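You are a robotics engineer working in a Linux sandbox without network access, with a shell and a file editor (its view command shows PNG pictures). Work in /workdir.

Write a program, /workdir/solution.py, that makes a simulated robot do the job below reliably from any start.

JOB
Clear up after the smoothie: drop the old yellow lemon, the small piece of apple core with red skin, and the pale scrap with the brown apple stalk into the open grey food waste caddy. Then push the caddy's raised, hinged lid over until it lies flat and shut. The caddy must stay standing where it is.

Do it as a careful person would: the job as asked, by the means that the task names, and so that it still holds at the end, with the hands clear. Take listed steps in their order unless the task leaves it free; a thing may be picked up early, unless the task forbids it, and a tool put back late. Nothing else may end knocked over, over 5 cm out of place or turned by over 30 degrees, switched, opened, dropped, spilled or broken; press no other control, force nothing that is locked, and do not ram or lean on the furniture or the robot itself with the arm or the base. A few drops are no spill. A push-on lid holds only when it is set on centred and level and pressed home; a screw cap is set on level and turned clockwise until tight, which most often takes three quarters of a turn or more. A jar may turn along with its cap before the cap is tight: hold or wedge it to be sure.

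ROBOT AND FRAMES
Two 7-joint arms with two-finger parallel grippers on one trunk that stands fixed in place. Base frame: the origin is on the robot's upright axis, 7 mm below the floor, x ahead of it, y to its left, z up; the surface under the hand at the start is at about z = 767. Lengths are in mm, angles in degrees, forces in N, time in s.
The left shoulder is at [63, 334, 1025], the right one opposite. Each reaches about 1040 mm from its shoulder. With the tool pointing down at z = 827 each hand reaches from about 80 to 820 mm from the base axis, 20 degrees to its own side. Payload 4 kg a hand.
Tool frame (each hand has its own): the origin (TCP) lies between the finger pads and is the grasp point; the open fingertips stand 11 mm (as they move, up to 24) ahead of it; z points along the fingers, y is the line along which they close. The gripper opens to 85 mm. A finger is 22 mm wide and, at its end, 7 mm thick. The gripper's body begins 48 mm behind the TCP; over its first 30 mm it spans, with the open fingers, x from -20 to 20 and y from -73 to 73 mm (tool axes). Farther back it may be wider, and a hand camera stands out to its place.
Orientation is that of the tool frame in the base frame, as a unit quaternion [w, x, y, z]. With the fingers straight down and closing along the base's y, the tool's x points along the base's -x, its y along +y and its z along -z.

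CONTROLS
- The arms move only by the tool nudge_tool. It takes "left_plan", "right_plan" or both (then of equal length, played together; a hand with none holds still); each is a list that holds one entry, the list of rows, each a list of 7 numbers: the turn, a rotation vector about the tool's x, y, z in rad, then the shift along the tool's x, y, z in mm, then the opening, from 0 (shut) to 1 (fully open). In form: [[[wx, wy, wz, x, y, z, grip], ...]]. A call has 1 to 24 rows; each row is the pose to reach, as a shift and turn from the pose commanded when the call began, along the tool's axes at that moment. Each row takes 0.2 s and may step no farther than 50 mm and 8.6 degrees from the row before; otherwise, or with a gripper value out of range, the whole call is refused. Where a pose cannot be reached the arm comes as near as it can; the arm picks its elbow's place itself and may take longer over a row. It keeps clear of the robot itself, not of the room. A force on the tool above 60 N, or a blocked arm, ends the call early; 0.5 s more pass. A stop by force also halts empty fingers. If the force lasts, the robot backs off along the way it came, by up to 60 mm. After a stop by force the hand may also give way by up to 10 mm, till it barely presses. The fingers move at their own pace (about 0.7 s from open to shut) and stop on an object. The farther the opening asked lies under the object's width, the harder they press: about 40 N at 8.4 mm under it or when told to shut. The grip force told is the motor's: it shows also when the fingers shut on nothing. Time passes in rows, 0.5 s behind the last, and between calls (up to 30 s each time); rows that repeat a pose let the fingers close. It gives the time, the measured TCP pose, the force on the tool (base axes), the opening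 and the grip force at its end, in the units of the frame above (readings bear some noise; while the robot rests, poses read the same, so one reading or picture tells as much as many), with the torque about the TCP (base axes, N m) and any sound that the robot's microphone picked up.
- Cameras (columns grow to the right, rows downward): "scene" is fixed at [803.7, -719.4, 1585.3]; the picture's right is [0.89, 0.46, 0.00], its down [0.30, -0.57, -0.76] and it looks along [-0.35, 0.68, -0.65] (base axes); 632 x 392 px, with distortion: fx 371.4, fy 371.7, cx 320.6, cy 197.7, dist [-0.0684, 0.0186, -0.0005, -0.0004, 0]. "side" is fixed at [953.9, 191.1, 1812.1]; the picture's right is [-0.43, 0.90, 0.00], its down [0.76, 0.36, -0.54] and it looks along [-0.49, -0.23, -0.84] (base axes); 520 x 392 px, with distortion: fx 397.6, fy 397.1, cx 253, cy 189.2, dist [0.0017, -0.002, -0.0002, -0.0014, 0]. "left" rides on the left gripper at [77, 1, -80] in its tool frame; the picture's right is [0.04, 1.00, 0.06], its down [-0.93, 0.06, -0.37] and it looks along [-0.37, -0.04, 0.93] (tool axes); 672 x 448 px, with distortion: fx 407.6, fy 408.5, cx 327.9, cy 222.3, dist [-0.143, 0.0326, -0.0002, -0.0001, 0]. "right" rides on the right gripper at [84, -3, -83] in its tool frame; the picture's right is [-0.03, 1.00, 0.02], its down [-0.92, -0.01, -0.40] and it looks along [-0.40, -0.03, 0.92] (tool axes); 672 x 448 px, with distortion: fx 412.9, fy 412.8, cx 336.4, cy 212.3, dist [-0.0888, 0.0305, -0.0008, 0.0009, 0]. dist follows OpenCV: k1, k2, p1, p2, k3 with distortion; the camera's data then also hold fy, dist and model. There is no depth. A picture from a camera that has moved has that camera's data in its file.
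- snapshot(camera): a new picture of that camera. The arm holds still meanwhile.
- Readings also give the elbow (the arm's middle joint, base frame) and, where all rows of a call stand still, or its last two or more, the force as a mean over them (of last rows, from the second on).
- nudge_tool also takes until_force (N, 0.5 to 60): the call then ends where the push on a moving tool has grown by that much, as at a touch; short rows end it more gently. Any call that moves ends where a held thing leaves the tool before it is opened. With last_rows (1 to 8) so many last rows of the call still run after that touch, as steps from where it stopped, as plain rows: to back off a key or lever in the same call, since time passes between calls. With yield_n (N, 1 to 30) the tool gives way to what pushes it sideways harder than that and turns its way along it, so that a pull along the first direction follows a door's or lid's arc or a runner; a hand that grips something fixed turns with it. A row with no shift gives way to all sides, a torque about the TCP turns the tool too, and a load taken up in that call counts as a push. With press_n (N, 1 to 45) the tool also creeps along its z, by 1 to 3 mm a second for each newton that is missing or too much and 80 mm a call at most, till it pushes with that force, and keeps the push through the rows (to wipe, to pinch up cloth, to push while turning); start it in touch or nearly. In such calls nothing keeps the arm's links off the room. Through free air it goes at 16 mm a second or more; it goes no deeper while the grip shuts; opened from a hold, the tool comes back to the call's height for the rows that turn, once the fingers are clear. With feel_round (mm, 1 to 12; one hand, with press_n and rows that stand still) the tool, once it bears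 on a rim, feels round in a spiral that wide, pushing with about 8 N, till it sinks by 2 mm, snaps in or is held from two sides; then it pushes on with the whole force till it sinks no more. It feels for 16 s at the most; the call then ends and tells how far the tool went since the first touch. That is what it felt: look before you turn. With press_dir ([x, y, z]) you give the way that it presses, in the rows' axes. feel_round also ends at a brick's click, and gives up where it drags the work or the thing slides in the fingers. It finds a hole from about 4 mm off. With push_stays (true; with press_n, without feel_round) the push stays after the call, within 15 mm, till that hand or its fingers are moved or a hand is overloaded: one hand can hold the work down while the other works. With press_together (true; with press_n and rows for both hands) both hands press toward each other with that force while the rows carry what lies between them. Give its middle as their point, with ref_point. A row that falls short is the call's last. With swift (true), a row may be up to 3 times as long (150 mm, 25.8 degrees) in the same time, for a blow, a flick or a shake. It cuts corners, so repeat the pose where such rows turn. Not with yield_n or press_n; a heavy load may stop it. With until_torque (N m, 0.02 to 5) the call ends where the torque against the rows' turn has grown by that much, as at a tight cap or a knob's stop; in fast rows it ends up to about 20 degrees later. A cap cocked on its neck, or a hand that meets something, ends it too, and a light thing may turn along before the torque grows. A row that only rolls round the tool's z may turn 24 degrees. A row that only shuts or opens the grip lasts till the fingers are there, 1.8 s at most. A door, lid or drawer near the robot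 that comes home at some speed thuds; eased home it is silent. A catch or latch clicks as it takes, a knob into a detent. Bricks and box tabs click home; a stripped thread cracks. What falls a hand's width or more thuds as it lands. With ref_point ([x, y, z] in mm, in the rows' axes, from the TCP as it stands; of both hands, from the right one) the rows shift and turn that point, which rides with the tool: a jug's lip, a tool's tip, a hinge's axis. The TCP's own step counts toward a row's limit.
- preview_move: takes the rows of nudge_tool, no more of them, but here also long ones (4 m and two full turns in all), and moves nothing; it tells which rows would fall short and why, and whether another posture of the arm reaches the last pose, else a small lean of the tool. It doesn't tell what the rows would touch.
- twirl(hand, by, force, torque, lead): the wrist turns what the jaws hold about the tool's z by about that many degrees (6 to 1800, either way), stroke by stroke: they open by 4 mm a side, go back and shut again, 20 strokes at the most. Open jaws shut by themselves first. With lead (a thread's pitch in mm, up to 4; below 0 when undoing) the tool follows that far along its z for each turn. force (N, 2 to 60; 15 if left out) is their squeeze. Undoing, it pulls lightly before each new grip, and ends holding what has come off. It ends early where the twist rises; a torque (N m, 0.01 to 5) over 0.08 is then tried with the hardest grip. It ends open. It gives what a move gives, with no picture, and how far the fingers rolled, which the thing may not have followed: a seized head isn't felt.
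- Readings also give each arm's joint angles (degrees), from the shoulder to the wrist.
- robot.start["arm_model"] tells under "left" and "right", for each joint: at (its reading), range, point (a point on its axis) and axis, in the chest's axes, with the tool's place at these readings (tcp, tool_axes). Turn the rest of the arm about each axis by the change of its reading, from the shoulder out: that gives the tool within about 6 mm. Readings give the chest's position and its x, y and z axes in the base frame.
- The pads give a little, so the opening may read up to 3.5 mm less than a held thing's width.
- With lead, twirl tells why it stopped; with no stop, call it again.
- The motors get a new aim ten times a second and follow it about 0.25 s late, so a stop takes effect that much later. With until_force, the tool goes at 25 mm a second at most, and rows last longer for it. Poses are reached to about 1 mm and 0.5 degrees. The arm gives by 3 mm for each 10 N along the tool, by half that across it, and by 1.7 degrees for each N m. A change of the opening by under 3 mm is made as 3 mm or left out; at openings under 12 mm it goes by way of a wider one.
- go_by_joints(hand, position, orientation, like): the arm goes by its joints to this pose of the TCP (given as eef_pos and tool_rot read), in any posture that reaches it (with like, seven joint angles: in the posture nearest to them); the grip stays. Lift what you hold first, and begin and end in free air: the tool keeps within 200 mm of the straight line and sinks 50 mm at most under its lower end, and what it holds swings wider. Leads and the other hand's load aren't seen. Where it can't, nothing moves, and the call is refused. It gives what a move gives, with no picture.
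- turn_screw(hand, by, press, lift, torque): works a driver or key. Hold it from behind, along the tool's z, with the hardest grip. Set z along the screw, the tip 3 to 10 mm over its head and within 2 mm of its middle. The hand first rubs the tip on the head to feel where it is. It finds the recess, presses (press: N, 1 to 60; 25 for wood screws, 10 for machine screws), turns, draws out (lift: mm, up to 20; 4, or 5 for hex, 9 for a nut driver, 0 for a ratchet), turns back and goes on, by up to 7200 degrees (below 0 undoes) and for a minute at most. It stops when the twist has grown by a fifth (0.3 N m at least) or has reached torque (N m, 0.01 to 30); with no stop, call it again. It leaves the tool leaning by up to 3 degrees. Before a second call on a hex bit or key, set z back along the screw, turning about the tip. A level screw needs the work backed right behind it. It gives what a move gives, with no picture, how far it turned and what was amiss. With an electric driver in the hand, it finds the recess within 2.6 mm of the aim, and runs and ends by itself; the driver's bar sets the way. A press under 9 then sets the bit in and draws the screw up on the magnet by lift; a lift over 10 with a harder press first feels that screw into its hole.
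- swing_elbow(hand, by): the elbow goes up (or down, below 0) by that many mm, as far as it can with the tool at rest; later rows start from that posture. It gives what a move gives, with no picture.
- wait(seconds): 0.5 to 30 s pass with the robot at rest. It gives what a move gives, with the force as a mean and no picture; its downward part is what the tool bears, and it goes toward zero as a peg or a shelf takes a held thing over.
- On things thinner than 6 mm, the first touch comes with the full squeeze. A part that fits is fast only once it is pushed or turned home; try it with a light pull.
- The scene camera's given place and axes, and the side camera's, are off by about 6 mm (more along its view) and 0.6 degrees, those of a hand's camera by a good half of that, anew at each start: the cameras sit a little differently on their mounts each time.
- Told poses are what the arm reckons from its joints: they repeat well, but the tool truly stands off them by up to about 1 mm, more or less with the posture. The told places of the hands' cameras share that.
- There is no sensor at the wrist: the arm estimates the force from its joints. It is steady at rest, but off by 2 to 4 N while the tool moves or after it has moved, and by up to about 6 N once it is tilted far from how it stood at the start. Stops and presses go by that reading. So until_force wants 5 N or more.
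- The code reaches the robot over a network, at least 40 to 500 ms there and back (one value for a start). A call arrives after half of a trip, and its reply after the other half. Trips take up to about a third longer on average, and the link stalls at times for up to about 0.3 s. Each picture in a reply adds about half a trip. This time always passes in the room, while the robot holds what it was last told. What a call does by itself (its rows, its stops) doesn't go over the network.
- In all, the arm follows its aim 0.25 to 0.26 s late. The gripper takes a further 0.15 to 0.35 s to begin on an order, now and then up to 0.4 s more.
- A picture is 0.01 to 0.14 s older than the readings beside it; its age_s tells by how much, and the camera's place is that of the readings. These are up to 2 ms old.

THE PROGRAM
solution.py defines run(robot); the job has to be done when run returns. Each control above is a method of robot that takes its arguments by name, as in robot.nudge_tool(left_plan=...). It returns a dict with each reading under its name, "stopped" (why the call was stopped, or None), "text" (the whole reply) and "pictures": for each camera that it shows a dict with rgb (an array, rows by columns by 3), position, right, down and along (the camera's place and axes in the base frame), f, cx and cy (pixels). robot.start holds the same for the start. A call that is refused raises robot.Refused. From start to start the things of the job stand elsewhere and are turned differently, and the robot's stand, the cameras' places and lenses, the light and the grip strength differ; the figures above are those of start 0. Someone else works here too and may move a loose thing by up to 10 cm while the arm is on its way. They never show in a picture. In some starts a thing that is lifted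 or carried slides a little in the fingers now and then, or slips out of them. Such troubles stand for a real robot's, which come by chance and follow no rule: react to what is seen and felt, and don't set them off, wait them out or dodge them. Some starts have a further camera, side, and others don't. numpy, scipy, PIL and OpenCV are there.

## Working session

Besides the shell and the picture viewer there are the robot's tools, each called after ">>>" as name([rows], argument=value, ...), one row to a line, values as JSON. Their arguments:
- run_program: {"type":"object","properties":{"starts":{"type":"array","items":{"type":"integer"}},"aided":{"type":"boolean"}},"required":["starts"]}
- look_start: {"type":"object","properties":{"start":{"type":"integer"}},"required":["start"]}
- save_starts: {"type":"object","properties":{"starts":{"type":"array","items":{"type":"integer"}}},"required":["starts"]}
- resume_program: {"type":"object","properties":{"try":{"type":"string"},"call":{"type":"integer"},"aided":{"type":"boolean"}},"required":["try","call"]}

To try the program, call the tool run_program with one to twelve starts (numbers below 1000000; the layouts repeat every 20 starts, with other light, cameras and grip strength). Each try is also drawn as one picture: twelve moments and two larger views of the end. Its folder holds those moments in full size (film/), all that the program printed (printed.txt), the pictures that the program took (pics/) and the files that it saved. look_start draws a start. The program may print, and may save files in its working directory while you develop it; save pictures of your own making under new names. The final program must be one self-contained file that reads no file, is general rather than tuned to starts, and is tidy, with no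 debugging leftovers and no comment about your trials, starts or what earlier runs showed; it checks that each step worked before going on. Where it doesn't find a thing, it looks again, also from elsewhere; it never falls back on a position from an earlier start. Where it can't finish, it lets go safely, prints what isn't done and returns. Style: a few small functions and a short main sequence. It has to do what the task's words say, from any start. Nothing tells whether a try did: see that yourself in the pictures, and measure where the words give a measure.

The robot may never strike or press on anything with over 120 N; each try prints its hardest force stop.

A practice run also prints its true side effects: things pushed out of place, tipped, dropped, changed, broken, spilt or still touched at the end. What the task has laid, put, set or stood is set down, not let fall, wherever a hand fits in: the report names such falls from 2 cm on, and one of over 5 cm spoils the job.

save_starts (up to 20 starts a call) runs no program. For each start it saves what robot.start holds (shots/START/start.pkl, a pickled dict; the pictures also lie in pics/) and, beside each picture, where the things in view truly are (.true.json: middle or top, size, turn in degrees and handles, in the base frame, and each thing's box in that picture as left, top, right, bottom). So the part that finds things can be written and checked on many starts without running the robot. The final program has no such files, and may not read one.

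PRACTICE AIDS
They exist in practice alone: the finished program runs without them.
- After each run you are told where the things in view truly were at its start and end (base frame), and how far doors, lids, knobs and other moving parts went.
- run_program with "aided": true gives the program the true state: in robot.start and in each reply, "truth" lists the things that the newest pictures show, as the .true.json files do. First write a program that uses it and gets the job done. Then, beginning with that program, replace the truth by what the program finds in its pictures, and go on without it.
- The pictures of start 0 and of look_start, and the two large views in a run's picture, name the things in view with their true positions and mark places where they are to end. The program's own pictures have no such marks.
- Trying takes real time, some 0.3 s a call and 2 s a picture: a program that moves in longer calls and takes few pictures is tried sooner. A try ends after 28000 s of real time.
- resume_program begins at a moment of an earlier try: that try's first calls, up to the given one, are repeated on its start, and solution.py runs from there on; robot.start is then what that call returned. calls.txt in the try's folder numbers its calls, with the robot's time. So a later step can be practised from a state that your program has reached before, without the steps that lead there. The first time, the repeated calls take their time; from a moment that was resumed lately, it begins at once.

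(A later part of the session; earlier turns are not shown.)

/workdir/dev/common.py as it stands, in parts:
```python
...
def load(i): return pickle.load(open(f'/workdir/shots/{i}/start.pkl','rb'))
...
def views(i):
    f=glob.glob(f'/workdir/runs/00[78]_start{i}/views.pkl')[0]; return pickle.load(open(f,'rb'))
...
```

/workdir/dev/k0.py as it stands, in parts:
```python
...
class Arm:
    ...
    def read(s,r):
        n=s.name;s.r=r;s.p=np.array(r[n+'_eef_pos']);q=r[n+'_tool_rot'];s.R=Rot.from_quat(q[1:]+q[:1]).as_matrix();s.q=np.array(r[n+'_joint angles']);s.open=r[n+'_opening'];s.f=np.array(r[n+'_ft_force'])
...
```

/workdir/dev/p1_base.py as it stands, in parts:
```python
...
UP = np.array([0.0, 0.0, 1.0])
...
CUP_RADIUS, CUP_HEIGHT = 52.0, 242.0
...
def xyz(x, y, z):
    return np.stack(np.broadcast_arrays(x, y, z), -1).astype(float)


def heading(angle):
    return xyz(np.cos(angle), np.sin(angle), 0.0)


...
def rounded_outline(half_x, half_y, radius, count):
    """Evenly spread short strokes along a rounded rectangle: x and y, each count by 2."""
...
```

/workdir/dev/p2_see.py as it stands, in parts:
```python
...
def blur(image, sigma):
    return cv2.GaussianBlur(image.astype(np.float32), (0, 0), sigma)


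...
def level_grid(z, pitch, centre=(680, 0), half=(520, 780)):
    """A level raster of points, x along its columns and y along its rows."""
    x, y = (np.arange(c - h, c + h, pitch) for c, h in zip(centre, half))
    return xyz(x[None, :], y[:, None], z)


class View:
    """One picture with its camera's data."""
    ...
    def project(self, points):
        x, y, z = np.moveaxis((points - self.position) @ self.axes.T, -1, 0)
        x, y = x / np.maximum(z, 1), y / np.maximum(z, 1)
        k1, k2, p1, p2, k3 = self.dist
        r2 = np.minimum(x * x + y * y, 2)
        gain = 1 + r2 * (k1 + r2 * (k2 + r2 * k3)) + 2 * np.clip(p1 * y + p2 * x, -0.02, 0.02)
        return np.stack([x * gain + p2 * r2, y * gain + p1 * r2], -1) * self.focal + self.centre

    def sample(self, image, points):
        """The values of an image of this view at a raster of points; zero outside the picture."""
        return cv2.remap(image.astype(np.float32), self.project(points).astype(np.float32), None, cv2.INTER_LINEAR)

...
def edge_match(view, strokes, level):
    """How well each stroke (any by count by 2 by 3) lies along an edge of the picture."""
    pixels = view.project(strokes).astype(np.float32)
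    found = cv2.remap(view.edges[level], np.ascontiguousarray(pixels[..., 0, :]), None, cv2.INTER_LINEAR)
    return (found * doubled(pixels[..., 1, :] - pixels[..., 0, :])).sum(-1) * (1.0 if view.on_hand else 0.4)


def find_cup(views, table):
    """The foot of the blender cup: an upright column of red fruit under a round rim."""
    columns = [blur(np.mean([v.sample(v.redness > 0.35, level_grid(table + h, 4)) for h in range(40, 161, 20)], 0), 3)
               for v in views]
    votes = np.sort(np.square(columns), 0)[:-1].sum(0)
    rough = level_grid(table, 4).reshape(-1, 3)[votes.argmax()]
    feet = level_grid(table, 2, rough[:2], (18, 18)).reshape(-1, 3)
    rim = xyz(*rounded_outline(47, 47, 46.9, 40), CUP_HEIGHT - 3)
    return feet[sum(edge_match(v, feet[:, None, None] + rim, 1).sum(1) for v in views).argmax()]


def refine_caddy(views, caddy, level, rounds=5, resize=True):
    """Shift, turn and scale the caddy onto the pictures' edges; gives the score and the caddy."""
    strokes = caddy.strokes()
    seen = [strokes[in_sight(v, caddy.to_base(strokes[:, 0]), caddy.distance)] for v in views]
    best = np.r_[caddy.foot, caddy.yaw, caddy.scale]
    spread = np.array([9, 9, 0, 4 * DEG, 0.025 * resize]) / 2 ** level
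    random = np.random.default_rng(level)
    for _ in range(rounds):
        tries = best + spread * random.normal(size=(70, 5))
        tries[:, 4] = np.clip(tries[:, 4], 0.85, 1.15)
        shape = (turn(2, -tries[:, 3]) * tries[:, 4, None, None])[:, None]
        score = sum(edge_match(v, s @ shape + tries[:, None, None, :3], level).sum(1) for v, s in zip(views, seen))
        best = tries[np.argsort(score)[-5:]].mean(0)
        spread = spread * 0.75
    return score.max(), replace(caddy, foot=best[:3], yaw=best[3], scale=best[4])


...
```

```bash
cd /workdir/dev && cat p5_plan.py common.py t_plan.py t_cup.py t_caddy.py; cat ../solution.py
```

```text
# ---------------------------------------------------------------- planning

CLUTTER_HEIGHT = 120.0
SWINGS = np.array([0, -30, 30, -60, 60]) * DEG


@dataclass
class Scene:
    """What is known of the table and what stands on it."""
    arms: list
    table: float
    cup: np.ndarray
    caddy: Caddy
    items: dict = field(default_factory=dict)

    def other(self, arm):
        return self.arms[arm is self.arms[0]]

    def distance(self, points):
        return np.minimum(self.caddy.distance(points), cup_distance(self.cup, points))

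    def clearance(self, arm, joints, hand):
        """The least gap between the arm and the caddy, the cup or the other arm, for each posture."""
        centres, radii = arm.balls(joints, hand)
        gaps = self.distance(centres)
        other = self.other(arm)
        elbow, wrist, tcp, _ = other.forward(other.joints)
        for point in (elbow, (elbow + wrist) / 2, wrist, 0.3 * wrist + 0.7 * tcp):
            gaps = np.minimum(gaps, norm(centres - point) - 120)
        return (gaps - radii).min(-1)


@dataclass
class Reach:
    """A straight stroke of the tool, from a posture in free air to the place of the work."""
    cost: float
    joints: np.ndarray
    begin: np.ndarray
    end: np.ndarray
    axes: np.ndarray


def best_reach(scene, arm, begin, end, axes, cost, hand, least_gap, end_scene=None):
    """The cheapest of many strokes that the arm can follow with room to spare, or None.

    With `end_scene` the stroke changes the scene, so only its two ends have to be clear.
    """
    index, swing = combinations(np.arange(len(cost)), SWINGS)
    joints = arm.inverse(end[index], axes[index], swing)
    index, swing = index[within_range(joints)], swing[within_range(joints)]
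    order = np.argsort(cost[index] + 0.5 * abs(swing))
    best = None
    for batch in np.array_split(order, len(order) // 1500 + 1):
        i, base = index[batch], cost[index[batch]] + 0.5 * abs(swing[batch])
        if not len(i) or best and best.cost < base[0]:
            break
        joints = arm.inverse(np.linspace(begin[i], end[i], 6), axes[i], swing[batch])
        if end_scene:
            gaps = np.array([scene.clearance(arm, joints[0], hand), end_scene.clearance(arm, joints[-1], hand)])
        else:
            gaps = scene.clearance(arm, joints, hand)
        fine = within_range(joints).all(0) & (np.ptp(joints, axis=0).max(-1) < 50 * DEG) & (gaps.min(0) > least_gap)
        total = (base + (np.maximum(35 - gaps.min(0), 0) / 15) ** 2 + (np.maximum(45 - gaps[0], 0) / 30) ** 2
                 + 0.15 * abs(joints[0] - arm.joints).max(-1) + 3 * np.maximum(28 * DEG - joints[..., 3].min(0), 0))
        k = np.where(fine, total, np.inf).argmin()
        if fine[k] and (best is None or total[k] < best.cost):
            best = Reach(total[k], joints[0, k], begin[i[k]], end[i[k]], axes[i[k]])
    return best


def jaw_opening(item):
    return {LEMON: WIDEST, CORE: 56.0, STALK: 50.0}[item.name]


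def plan_grasp(scene, arm, item):
    """Take the item across a narrow side with the hand as upright as reach and room allow."""
    rolls = [0, -12, 12, -24, 24] if item.name == LEMON else [0]
    yaw, pitch, roll, steep = combinations(np.arange(0, 360, 6) * DEG, np.arange(-30, 63, 3) * DEG,
                                           np.array(rolls) * DEG, [1, 0])
    axes = turn(2, yaw) @ turn(1, -pitch) @ turn(0, roll) * [1, -1, -1]
    width, touches = item.span(yaw)
    cost = (2.5 * abs(touches[0] - touches[1]) / np.maximum(width, 20) + (pitch / (36 * DEG)) ** 2
            + (roll / (18 * DEG)) ** 2 + 0.1 * (1 - steep))
    if item.name == LEMON:
        cost += 8 * (width / width.min() - 1)
        end = item.spot + UP * np.maximum(31, tip_depth(axes, 60) + 7)[:, None]
    else:
        cost += 1.5 * (width / width.min() - 1)
        corner = axes @ [0, 0, fingertip(15)] - 11 * np.sign(pitch)[:, None] * axes[..., 0]
        lead = np.sign(pitch) * np.interp(abs(pitch) / DEG, [0, 15, 30, 60], [11, 10, 3.5, -3.5])
        end = item.spot - corner + heading(yaw) * (touches.mean(0) / 2 - lead)[:, None]
    begin = end + 125 * unit(steep[:, None] * UP - axes[..., 2])
    return best_reach(scene, arm, begin, end, axes, cost, hand_balls(jaw_opening(item)), 7)


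def release_opening(name):
    return 74.0 if name == LEMON else 50.0


def plan_drop(scene, arm, name):
    """Lower the item into the caddy, as deep as the hand fits."""
    caddy = scene.caddy
    x, y, depth, yaw, tilt, toward = combinations(
        [-30, -10, 10], [-30, 0, 30], [70, 45, 20, 0], np.arange(0, 360, 22.5) * DEG + caddy.yaw,
        np.arange(0, 50, 8) * DEG, np.arange(-60, 61, 30) * DEG + bearing(caddy.foot - arm.shoulder))
    end = caddy.to_base(xyz(x, y, caddy.HEIGHT - depth))
    begin = caddy.to_base(xyz(x, y, caddy.HEIGHT + 85))
    cost = (70 - depth) / 70 + (tilt / (45 * DEG)) ** 2 + np.hypot(x, y) / 100
    return best_reach(scene, arm, begin, end, tool_axes(yaw, tilt, toward), cost,
                      hand_balls(release_opening(name), name), 16)


def plan_set_down(scene, arm, item, grasp, spots):
    """Set the item down, as it lay, on a bare spot from which the other arm can take it."""
    other = scene.other(arm)
    spots = spots[scene.distance(spots + 150 * UP) > 90]
    stretch = np.maximum(*(norm((spots - a.shoulder)[:, :2]) for a in scene.arms))
    stretch += 2 * np.maximum(170 - scene.distance(spots + 150 * UP), 0)
    plans, tried = [], []
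    for spot in spots[np.argsort(stretch)]:
        if len(plans) > 4 or len(tried) > 25 or any(norm(spot - t) < 50 for t in tried):
            continue
        tried.append(spot)
        turns = turn(2, np.arange(-90, 91, 15) * DEG)
        end = spot + turns @ (grasp.end - item.spot)
        reach = best_reach(scene, arm, end + 125 * UP, end, turns @ grasp.axes, np.zeros(len(end)),
                           hand_balls(jaw_opening(item), item.name), 20)
        if reach:
            laid = replace(item, spot=spot, outline=item.outline @ grasp.axes @ reach.axes.T)
            regrasp = plan_grasp(scene, other, laid)
            if regrasp:
                plans.append((reach.cost + regrasp.cost, reach, laid))
    if not plans:
        raise Trouble("no bare spot lies within reach of both arms")
    return min(plans, key=lambda plan: plan[0])[1:]


def plan_push(scene, arm):
    """Push the back of the lid near its top with the shut fingers, so that it goes over."""
    caddy = scene.caddy
    across, yaw, tilt, toward = combinations([0, -50, 50], np.arange(0, 360, 30) * DEG + caddy.yaw,
                                             np.arange(0, 71, 7) * DEG, np.arange(0, 360, 15) * DEG)
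    axes = tool_axes(yaw, tilt, toward)
    goal = max(caddy.lid - 30 * DEG, 8 * DEG)
    begin = caddy.to_base(caddy.on_lid(caddy.lid, 158, across, 70))
    end = caddy.to_base(caddy.on_lid(goal, 158, across, 20))
    cost = abs(across) / 200 + (tilt / (60 * DEG)) ** 2 + 0.5 * axes[..., 2] @ heading(caddy.yaw)
    return best_reach(scene, arm, *(tip - fingertip(0) * axes[..., 2] for tip in (begin, end)), axes, cost,
                      hand_balls(0), 15, replace(scene, caddy=replace(caddy, lid=goal - 12 * DEG)))


def plan_press(scene, arm, along):
    """Come down on the lowered lid with the shut fingers, this far from its hinge."""
    yaw, tilt = combinations(np.arange(0, 360, 10) * DEG, np.arange(0, 50, 4) * DEG)
    axes = tool_axes(yaw, tilt, yaw)
    corner = axes @ [0, 0, fingertip(0)] - 11 * np.sign(tilt)[:, None] * axes[..., 0]
    end = scene.caddy.to_base(Caddy.on_lid(0, along, 0, 10)) - corner
    return best_reach(scene, arm, end + 90 * UP, end + 35 * UP, axes, (tilt / (30 * DEG)) ** 2, hand_balls(0), 10)


def plan_route(scene, arm, goal):
    """Postures on the way to `goal` that keep clear of everything, found by refining random detours."""
    hand = hand_balls(arm.opening, arm.load)
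    least_gap = min(25, scene.clearance(arm, np.array([arm.joints, goal]), hand).min() - 4)

    def judge(vias):
        corners = np.concatenate([0 * vias[:, :1] + arm.joints, vias, 0 * vias[:, :1] + goal], 1)
        joints = np.linspace(corners[:, :-1], corners[:, 1:], 16, axis=2).reshape(len(vias), -1, 7)
        gaps = scene.clearance(arm, joints, hand)
        _, wrist, tcp, _ = arm.forward(joints)
        height = np.minimum(tcp[..., 2], wrist[..., 2] - 120) - scene.table
        floor = min(CLUTTER_HEIGHT, height[0, 0] - 10, height[0, -1] - 10)
        risk = (np.maximum(65 - gaps, 0) / 15) ** 2 + (np.maximum(CLUTTER_HEIGHT + 50 - height, 0) / 30) ** 2
        if arm.load:
            risk += np.maximum(110 - norm((tcp - scene.cup)[..., :2]), 0) / 20 + np.maximum(height - 200, 0) / 200
        steps = norm(np.diff(tcp, axis=1)) + 100 * norm(np.diff(joints, axis=1))
        fault = np.maximum(least_gap - gaps.min(1), 0) + np.maximum(floor - height.min(1), 0)
        return (steps * (1 + (risk[:, 1:] + risk[:, :-1]) / 2)).sum(1) + 300 * fault, fault

    straight = np.linspace(arm.joints, goal, 4)[None, 1:3]
    (straight_cost,), (straight_fault,) = judge(straight)
    random = np.random.default_rng(0)
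    kept = straight
    for spread in np.geomspace(0.5, 0.04, 12):
        noise = random.normal(size=(250, 2, 7)) + random.normal(size=(250, 1, 7))
        noise *= spread * random.random((250, 1, 1)) * [1, 1, 0.5, 1, 0.5, 1, 0.7]
        vias = np.concatenate([kept, np.clip(random.choice(kept, 250) + noise, JOINT_LOW, JOINT_HIGH)])
        cost, fault = judge(vias)
        kept = vias[np.argsort(cost)[:12]]
    if not straight_fault and straight_cost < 1.15 * cost.min():
        return [goal]
    if fault[cost.argmin()] > 2:
        raise Trouble(f"no clear way for the {arm.name} arm")
    return [*kept[0], goal]


import pickle,json,glob,numpy as np,cv2
def load(i): return pickle.load(open(f'/workdir/shots/{i}/start.pkl','rb'))
def truth(i):
    T={}
    for f in glob.glob(f'/workdir/shots/{i}/pics/*.true.json'):
        for t in json.load(open(f))['things']:
            T.setdefault(t['name'],t)
    return T
from scipy.spatial.transform import Rotation as Rot
def proj(p,P):
    P=np.asarray(P,float); d=P-np.array(p['position'])
    z=d@np.array(p['along']); x=d@np.array(p['right'])/z; y=d@np.array(p['down'])/z
    k1,k2,p1,p2,k3=p['dist']; r2=x*x+y*y; g=1+k1*r2+k2*r2*r2+k3*r2**3
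    return np.stack([p['f']*(x*g+2*p1*x*y+p2*(r2+2*x*x))+p['cx'],p['fy']*(y*g+p1*(r2+2*y*y)+2*p2*x*y)+p['cy']],-1)
def Rq(q): return Rot.from_quat([q[1],q[2],q[3],q[0]]).as_matrix()
def gam(im,g=0.6): return (255*(im/255.)**g).astype(np.uint8)
def views(i):
    f=glob.glob(f'/workdir/runs/00[78]_start{i}/views.pkl')[0]; return pickle.load(open(f,'rb'))
def gt(i):
    """true layout: caddy x,y,back heading(rad),scale,table z"""
    T=truth(i%20); T2=truth(i%20+20); T2.update(T); T3=views(i%20+40)[1]; T3.update(T2); T=T3
    z0=T['lemon']['foot_top_z'][0]; lid=T['food waste caddy lid']; ax=np.array(lid['axis']); back=np.array([ax[1],-ax[0]]); back/=np.linalg.norm(back)
    s=(lid['pivot'][2]-z0)/188.5; c=np.array(lid['pivot'][:2])-94.3*s*back
    return np.array([*c,np.arctan2(back[1],back[0]),s,z0]),T
import time,sys,types
from common import *
exec(''.join(open(f).read() for f in ['p1_base.py','p2_see.py','p3_items.py','p4_arm.py','p5_plan.py']))
np.set_printoptions(suppress=True,precision=0,linewidth=200)
G=pickle.load(open('gt.pkl','rb'))
def d(r): return '   --   ' if r is None else '%4.1f/%2.0f '%(r.cost,np.arccos(-r.axes[2,2]*.99999)/DEG)
for i in range(int(sys.argv[1]),20,2):
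    g,T=G[i]; V,_=views(i+40); t=time.time()
    cam=lambda n:{'R':'right','L':'left'}.get(n[0],n.strip('0'))
    W={n:View(cam(n),V[n]) for n in V}
    cup=find_cup([W[n] for n in ['0left','0right','R1','R2','L1','L2','scene']],g[4])
    rb=types.SimpleNamespace(start=load(i)); arms=[Arm(rb,'left'),Arm(rb,'right')]
    for a in arms: a.joints=a.inverse(xyz(350,600*a.side,1380),tool_axes(-.4*a.side,.7,-.4*a.side))
    sc=Scene(arms,g[4],cup,Caddy(xyz(g[0],g[1],g[4]),g[2],g[3]))
    its=[x for n in ['L2','L1','L3','0left'] for f in (find_lemons,find_scraps) for x in f(W[n],g[4])]
    out=f'{i:2d} cup {cup[:2]}'; t=time.time()
    for n in (LEMON,CORE,STALK):
        it=[x for x in its if norm(x.spot[:2]-T[n]['centre'][:2])<25][0]; sc.items[n]=it
        out+=' | %s %3d'%(it.name[6:8],it.area)+''.join(d(plan_grasp(sc,a,it)) for a in arms)
    out+=' | drop'+''.join(d(plan_drop(sc,a,n)) for n in (LEMON,CORE) for a in arms)+'| push'+''.join(d(plan_push(sc,a)) for a in arms)+d(plan_press(replace(sc,caddy=replace(sc.caddy,lid=0)),arms[1],145))
    print(out,'%.0fs'%(time.time()-t),flush=True)
import time,sys
from common import *
exec(open('p1_base.py').read()+open('p2_see.py').read())
np.set_printoptions(suppress=True,precision=1,linewidth=200)
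G=pickle.load(open('gt.pkl','rb')); tiles=[]
for i in range(20):
    g,T=G[i]; V,_=views(i+40)
    cam=lambda n:{'R':'right','L':'left'}.get(n[0],n.strip('0'))
    W={n:View(cam(n),V[n]) for n in V}
    z=find_table([W[n] for n in ['L1','L2','L3']]); cup=find_cup([W[n] for n in ['0left','0right','R1','R2','L1','L2','scene']],z)
    print(i,'z %.1f'%(z-g[4]),'cup',cup[:2]-T.get('tall blender cup',{'centre':{0:[562,323],16:[706,156]}.get(i,[0,0])})['centre'][:2],end=' | ')
    row=[]
    for n in [CORE,STALK]:
        c=T[n]['centre']; v=W['L2']; gr=level_grid(c[2],.8,c[:2],(40,40))[:100,:100]
        row+=[v.sample(v.rgb,gr).astype(np.uint8),cv2.applyColorMap(np.clip(v.sample(v.warmth,gr)*160+128,0,255).astype(np.uint8),cv2.COLORMAP_JET)[...,::-1]]
    tiles.append(np.hstack(row))
cv2.imwrite('a.png',np.vstack([np.hstack(tiles[i:i+4]) for i in range(0,20,4)])[:,:,::-1])
import time,sys
from common import *
exec(open('p1_base.py').read()+open('p2_see.py').read())
np.set_printoptions(suppress=True,precision=1,linewidth=200)
G=pickle.load(open('gt.pkl','rb'))
for i in range(int(sys.argv[1]),20,2):
    g,T=G[i]; V,_=views(i+40); t=time.time()
    cam=lambda n:{'R':'right','L':'left'}.get(n[0],n.strip('0'))
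    vs=[View(cam(n),V[n]) for n in ['0left','0right','R1','R2','L1','L2','scene']]
    z=find_table([v for v in vs if v.on_hand]); t1=time.time(); cup=find_cup(vs,z)
    C=rim_candidates(vs,z); t2=time.time(); rank=[k for k,c in enumerate(C[::4]) if norm(c.foot[:2]-g[:2])<25]
    s,c=fit_caddy(vs,C); t3=time.time()
    s2,_=fit_caddy(vs,[k for k in C if norm(k.foot-c.foot)>60 or np.cos(k.yaw-c.yaw)<.8])
    print(i,'z %.1f'%(z-g[4]),'cup',cup[:2]-T.get('tall blender cup',{'centre':[0,0]})['centre'][:2],rank,'caddy',c.foot[:2]-g[:2],'yaw %.1f s %.3f rim %.1f score %.0f / %.0f'%(((c.yaw-g[2])/DEG+180)%360-180,c.scale-g[3],c.mouth[2]-g[4]-187*g[3],s,s2),'t %.1f %.1f %.1f'%(t1-t,t2-t1,t3-t2),flush=True)
import numpy as np, cv2, pickle, time
from scipy.spatial.transform import Rotation as Rot
UP=np.array([0,0,1.])
def unit(v): v=np.asarray(v,float); return v/np.linalg.norm(v,axis=-1,keepdims=True)
def hd(a): a=np.radians(a); return np.array([np.cos(a),np.sin(a),0])
def frame(yaw,tilt=0,toward=0):
    x=hd(yaw); R=np.column_stack([x,np.cross(-UP,x),-UP])
    return Rot.from_rotvec(np.radians(tilt)*np.cross(-UP,hd(toward))).as_matrix()@R
class Arm:
    def __init__(s,robot,name):
        s.robot=robot;s.name=name;s.grip=1;s.read(robot.start); s.sh=np.array([63,334 if name=='left' else -334,1025.])
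    def read(s,r):
        n=s.name;s.r=r;s.p=np.array(r[n+'_eef_pos']);q=r[n+'_tool_rot'];s.R=Rot.from_quat(q[1:]+q[:1]).as_matrix();s.q=np.array(r[n+'_joint angles']);s.open=r[n+'_opening'];s.f=np.array(r[n+'_ft_force'])
    def az(s,p): return np.degrees(np.arctan2(p[1]-s.sh[1],p[0]-s.sh[0]))
    def go(s,p,R=None,step=40,grip=None,**kw):
        R=s.R if R is None else R; p=np.array(p,float)
        if grip is not None: s.grip=grip
        rv=Rot.from_matrix(s.R.T@R).as_rotvec(); d=s.R.T@(p-s.p)
        n=int(min(24,max(1,np.ceil(np.linalg.norm(d)/step),np.ceil(np.degrees(np.linalg.norm(rv))/8))))
        r=s.robot.nudge_tool(**{s.name+'_plan':[[[*map(float,rv*i/n),*map(float,d*i/n),s.grip] for i in range(1,n+1)]]},**kw)
        s.read(r)
        extra=[l for l in r['text'].split('\n') if not l.startswith(('left_','right_','chest','clock')) and 'joints allow' not in l]
        print(r['clock'],s.name,p.round(),'err',(s.p-p).round(1),'q',s.q.round(),'f',s.f,'o',s.open,r[s.name+'_grasp_force'],r['stopped'],extra)
        return r
    def snap(s,c=None):
        c=c or s.name; r=s.robot.snapshot(camera=c); s.truth={t['name']:t for t in r.get('truth',[])}; return r['pictures'][c]
UPPER,FORE,HAND=420.8,314.4,309.5
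SIGNS={'left':np.array([-1,1,1,1,1,1,1]),'right':np.array([1,1,-1,1,-1,1,-1])}
def rot(ax,a):
    a=np.asarray(a,float); return Rot.from_rotvec(a.reshape(-1,1)*np.eye(3)[ax]).as_matrix().reshape(a.shape+(3,3))
def ik(sh,p,R,j3=0.):
    w=p-HAND*R[...,2]-sh; d=np.linalg.norm(w,axis=-1)
    q4=np.arccos(np.clip((d*d-UPPER**2-FORE**2)/(2*UPPER*FORE),-1,1)); q3=q4*0+j3
    a,b,c=FORE*np.sin(q4)*np.cos(q3),FORE*np.sin(q4)*np.sin(q3),UPPER+FORE*np.cos(q4)
    r=np.sqrt(np.maximum(w[...,0]**2+w[...,1]**2-b*b,1))
    q1=np.arctan2(w[...,1],w[...,0])-np.arctan2(b,r); q2=np.arctan2(r,w[...,2])-np.arctan2(a,c)
    M=np.swapaxes(rot(2,q1)@rot(1,q2)@rot(2,q3)@rot(1,q4),-1,-2)@R*[-1,-1,1]
    return np.stack([q1,q2,q3,q4,np.arctan2(M[...,1,2],M[...,0,2]),np.arccos(M[...,2,2]),np.arctan2(M[...,2,1],-M[...,2,0])],-1)
def jump(s,p,R,j3=0):
    p=np.array(p,float); q=np.degrees(ik(np.array([60,np.sign(s.sh[1])*330,1025.]),p,R,np.radians(j3)))*SIGNS[s.name]
    x=Rot.from_matrix(R).as_quat(); t=time.time()
    try: r=s.robot.go_by_joints(hand=s.name,position=p.tolist(),orientation=[float(v) for v in x[[3,0,1,2]]],like=q.tolist())
    except s.robot.Refused as e: print('refused',q.round(),e); return
    s.read(r); print(r['clock'],'J',s.name,round(time.time()-t,1),'err',(s.p-p).round(1),q.round(),(s.q-q).round(1),r['stopped'],s.open)
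Arm.jump=jump
def run(robot):
    global print
    print=lambda *a:None
    T={t['name']:t for t in robot.start['truth']}
    L,R=Arm(robot,'left'),Arm(robot,'right')
    V={'0'+c:p for c,p in robot.start['pictures'].items()}
    for a in (L,R):
        if a.p[2]<1215: a.go([a.p[0],a.p[1],1235])
    def shot(a,n,c=None): V[n]=a.snap(c); T.update(a.truth)
    L.jump([420,420,1380],frame(-20,40,-20)); shot(L,'L1')
    R.jump([400,-480,1380],frame(20,40,20)); shot(R,'R1')
    R.jump([560,-180,1340],frame(0,35,0)); shot(R,'R2')
    R.jump([680,-500,1290],frame(40,45,0)); shot(R,'R3')
    R.jump([300,-720,1330],frame(0,40,-10)); shot(R,'R4')
    L.jump([620,130,1300],frame(0,38,-10)); shot(L,'L2')
    L.jump([400,0,1380],frame(-30,38,-35)); shot(L,'L3')
    L.jump([300,720,1330],frame(0,40,10)); shot(L,'L4')
    shot(L,'scene','scene'); shot(L,'side','side')
    pickle.dump((V,T),open('views.pkl','wb'))
```

```bash
cd /workdir/dev && cat mont.py && ls ../runs | head -50 && ls ../runs/008_start52 ../runs/008_start52/pics && python3 - <<'E'
from common import *
V,T=views(52)
ims=[cv2.resize(V[n]['rgb'],(672,448)) for n in ['0left','0right','R1','R2','L1','L2','L3','scene','side']]
cv2.imwrite('a.png',np.vstack([np.hstack(ims[i:i+3]) for i in (0,3,6)])[:,:,::-1])
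for k,t in T.items(): print(k,{a:b for a,b in t.items() if a not in('name','box')})
E
```

```text
import sys,cv2,numpy as np
out,cols,w=sys.argv[1],int(sys.argv[2]),int(sys.argv[3]); ims=[]
for f in sys.argv[4:]:
    im=cv2.resize(cv2.imread(f),(w,w*2//3),interpolation=cv2.INTER_AREA); cv2.putText(im,'/'.join(x for x in f.split('/')[-3:] if x not in('pics','film'))[:-4],(3,13),0,.42,(0,255,255),1); ims.append(im)
while len(ims)%cols: ims.append(ims[0]*0)
cv2.imwrite(out,np.vstack([np.hstack(ims[i:i+cols]) for i in range(0,len(ims),cols)]))
003_start0
004_start0
005_start0
006_start0
007_start40
007_start41
007_start42
007_start43
007_start44
007_start45
007_start46
007_start47
007_start48
007_start49
008_start50
008_start51
008_start52
008_start53
008_start54
008_start55
008_start56
008_start57
008_start58
008_start59
../runs/008_start52:
calls.txt
film
film.png
pics
printed.txt
solution.py
views.pkl

../runs/008_start52/pics:
000_left.json
000_left.png
000_right.json
000_right.png
000_scene.json
000_scene.png
000_side.json
000_side.png
004_left.json
004_left.png
007_right.json
007_right.png
010_right.json
010_right.png
013_right.json
013_right.png
015_right.json
015_right.png
018_left.json
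018_left.png
020_left.json
020_left.png
023_left.json
023_left.png
024_scene.json
024_scene.png
025_side.json
025_side.png
apple core scrap {'centre': [701.0, 65.0, 782.0], 'size': [27.0, 33.0, 13.0], 'yaw': -159.0, 'tilt': 0, 'foot_top_z': [775.0, 788.0]}
apple stalk scrap {'centre': [609.0, 58.0, 780.0], 'size': [17.0, 47.0, 9.0], 'yaw': -4.0, 'tilt': 0, 'foot_top_z': [775.0, 784.0]}
lemon {'centre': [516.0, -2.0, 797.0], 'size': [85.0, 59.0, 58.0], 'yaw': 41.0, 'tilt': 0, 'foot_top_z': [768.0, 826.0]}
food waste caddy lid {'centre': [618.0, -452.0, 1066.0], 'handles': [[620.0, -441.0, 1169.0]], 'moves': 'turns', 'axis': [0.99, -0.17, 0.0], 'pivot': [618.0, -454.0, 966.0], 'now': 85.0, 'shut_open': [0.0, 108.0]}
apple piece {'centre': [564.0, 280.0, 916.0], 'size': [31.0, 26.0, 32.0], 'yaw': -88.0, 'tilt': 1, 'foot_top_z': [900.0, 932.0]}
raspberry {'centre': [579.0, 263.0, 921.0], 'size': [18.0, 18.0, 18.0], 'yaw': 40.0, 'tilt': 69, 'foot_top_z': [905.0, 936.0]}
tall blender cup {'centre': [587.0, 268.0, 888.0], 'size': [98.0, 100.0, 240.0], 'yaw': 168.0, 'tilt': 0, 'foot_top_z': [768.0, 1008.0]}
caddy {'top': [634.0, -357.0, 772.0], 'size': [167.0, 140.0], 'yaw': 170.0}
food waste caddy handle {'centre': [618.0, -453.0, 928.0], 'handles': [[612.0, -487.0, 926.0]], 'moves': 'turns', 'axis': [-0.99, 0.17, 0.0], 'pivot': [634.0, -357.0, 935.0], 'now': -94.0, 'shut_open': [-94.0, 94.0]}
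```

View /workdir/dev/a.png

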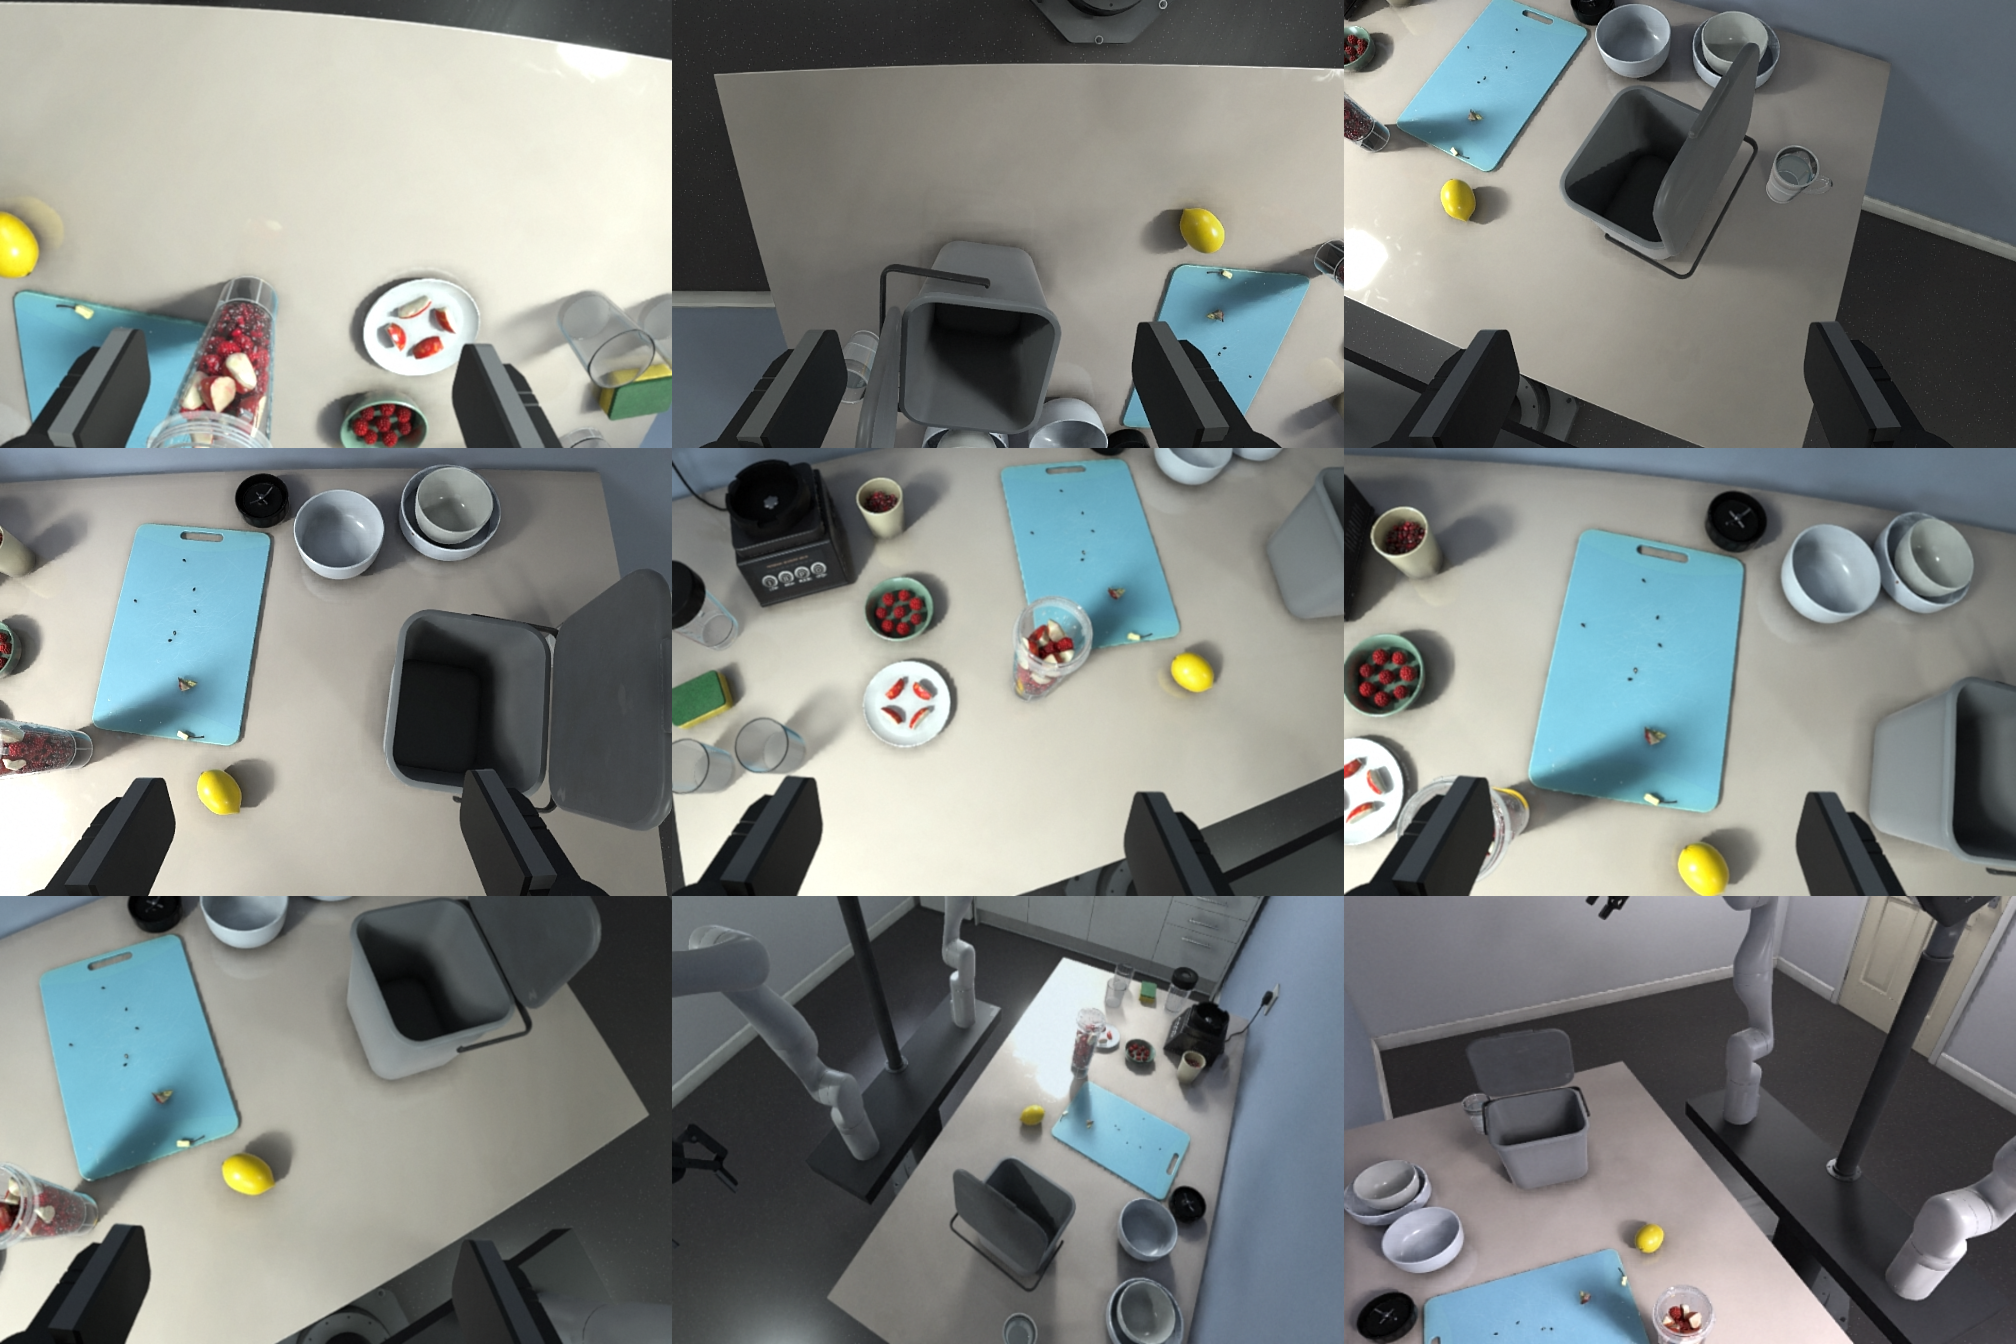

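```bash
cd /workdir/dev && cat > t_cup.py <<'E'
import time,sys
from common import *
exec(open('p1_base.py').read()+open('p2_see.py').read())
np.set_printoptions(suppress=True,precision=1,linewidth=200)
G=pickle.load(open('gt.pkl','rb'))
for i in range(20):
    g,T=G[i]; V,_=views(i+40)
    cam=lambda n:{'R':'right','L':'left'}.get(n[0],n.strip('0'))
    vs=[View(cam(n),V[n]) for n in ['0left','0right','R1','R2','L1','L2','L3','scene']]
    table=g[4]; true=np.array(T.get('tall blender cup',{'centre':{0:[562,323],16:[706,156]}.get(i,[0,0])})['centre'][:2])
    red=np.array([[blur(v.sample(v.redness>0.3,level_grid(table+h,4)),3) for h in range(40,161,30)] for v in vs])
    votes=red.sum(0).min(0)
    grid=level_grid(table,4)
    pk=(votes==cv2.dilate(votes,np.ones((21,21))))&(votes>0.01)
    o=np.argsort(-votes[pk])[:3]
    print(i,[(round(float(votes[pk][k]),2),(grid[pk][k][:2]-true).tolist()) for k in o])
E
python3 t_cup.py
```

```text
0 [(1.7, [6.0, 29.0]), (0.56, [126.0, 149.0]), (0.32, [14.0, 189.0])]
1 [(1.87, [604.0, 444.0]), (0.57, [716.0, 592.0]), (0.33, [592.0, 608.0])]
2 [(1.25, [668.0, 432.0]), (0.3, [776.0, 596.0]), (0.21, [652.0, 600.0])]
3 [(2.08, [592.0, 400.0]), (0.63, [704.0, 548.0]), (0.46, [588.0, 560.0])]
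4 [(1.3, [532.0, 468.0]), (0.44, [664.0, 620.0]), (0.24, [540.0, 632.0])]
5 [(1.79, [648.0, 404.0]), (0.47, [764.0, 556.0]), (0.3, [636.0, 576.0])]
6 [(2.83, [776.0, 256.0]), (0.71, [904.0, 332.0]), (0.33, [808.0, 396.0])]
7 [(1.77, [704.0, 196.0]), (0.65, [836.0, 340.0]), (0.31, [692.0, 384.0])]
8 [(3.63, [688.0, 220.0]), (0.8, [816.0, 368.0]), (0.67, [820.0, 292.0])]
9 [(1.07, [712.0, 392.0]), (0.44, [832.0, 536.0]), (0.27, [704.0, 544.0])]
10 [(1.46, [-3.0, 8.0]), (0.65, [113.0, 168.0]), (0.27, [-35.0, 192.0])]
11 [(2.67, [704.0, 332.0]), (0.67, [812.0, 464.0]), (0.35, [692.0, 508.0])]
12 [(1.25, [5.0, 12.0]), (0.6, [117.0, 172.0]), (0.3, [1.0, 180.0])]
13 [(1.29, [0.0, 7.0]), (0.5, [144.0, 151.0]), (0.48, [16.0, 179.0])]
14 [(2.12, [736.0, 340.0]), (0.49, [876.0, 484.0]), (0.37, [752.0, 520.0])]
15 [(1.98, [640.0, 448.0]), (0.51, [756.0, 604.0]), (0.32, [632.0, 616.0])]
16 [(3.53, [2.0, 20.0]), (0.97, [106.0, 112.0]), (0.94, [2.0, 172.0])]
17 [(2.26, [-1.0, 3.0]), (0.69, [127.0, 143.0]), (0.53, [3.0, 135.0])]
18 [(2.22, [652.0, 304.0]), (0.47, [780.0, 472.0]), (0.45, [696.0, 508.0])]
19 [(1.76, [596.0, 408.0]), (0.75, [740.0, 496.0]), (0.39, [624.0, 512.0])]
```

```bash
cd /workdir/dev && python3 - <<'E'
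import re
s=open('p2_see.py').read()
a=s.index('def find_cup'); b=s.index('def refine_caddy')
s=s[:a]+'''def find_cup(views, table):
    """The foot of the blender cup: an upright column of red fruit under a round rim."""
    levels = [blur(sum(v.sample(v.redness > 0.3, level_grid(table + h, 4)) for v in views), 5)
              for h in range(40, 161, 30)]
    rough = level_grid(table, 4).reshape(-1, 3)[np.prod(levels, 0).argmax()]
    feet = level_grid(table, 2, rough[:2], (24, 24)).reshape(-1, 3)
    rim = xyz(*rounded_outline(47, 47, 46.9, 40), CUP_HEIGHT - 3)
    return feet[sum(edge_match(v, feet[:, None, None] + rim, 1).sum(1) for v in views).argmax()]


'''+s[b:]
open('p2_see.py','w').write(s)
E
cat > t_cup.py <<'E'
import time,sys
from common import *
exec(open('p1_base.py').read()+open('p2_see.py').read())
np.set_printoptions(suppress=True,precision=1,linewidth=200)
G=pickle.load(open('gt.pkl','rb')); tiles=[]
for i in range(20):
    g,T=G[i]; V,_=views(i+40)
    cam=lambda n:{'R':'right','L':'left'}.get(n[0],n.strip('0'))
    W={n:View(cam(n),V[n]) for n in ['0left','0right','R1','R2','L1','L2','L3','scene']}
    table=g[4]; true=np.array(T.get('tall blender cup',{'centre':{0:[562,323],16:[706,156]}.get(i,[0,0])})['centre'][:2])
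    cup=find_cup(list(W.values()),table); print(i,cup[:2]-true,end=' ')
    im=V['L1']['rgb'].copy()
    for h,r in ((0,35),(240,50)):
        for p in W['L1'].project(cup+heading(np.arange(0,6.3,.4))*r+h*UP): cv2.circle(im,tuple(p.astype(int)),2,(0,255,0),-1)
    tiles.append(cv2.resize(im,(400,267),interpolation=cv2.INTER_AREA))
cv2.imwrite('a.png',np.vstack([np.hstack(tiles[i:i+5]) for i in range(0,20,5)])[:,:,::-1])
E
python3 t_cup.py
```

```text
0 [-2. -1.] 1 [598. 434.] 2 [662. 416.] 3 [590. 382.] 4 [532. 460.] 5 [642. 392.] 6 [784. 252.] 7 [708. 200.] 8 [698. 218.] 9 [708. 376.] 10 [-5.  4.] 11 [702. 312.] 12 [-9.  6.] 13 [-8. -1.] 14 [752. 338.] 15 [638. 452.] 16 [ 0. -2.] 17 [-1. -3.] 18 [650. 302.] 19 [594. 376.] 
```

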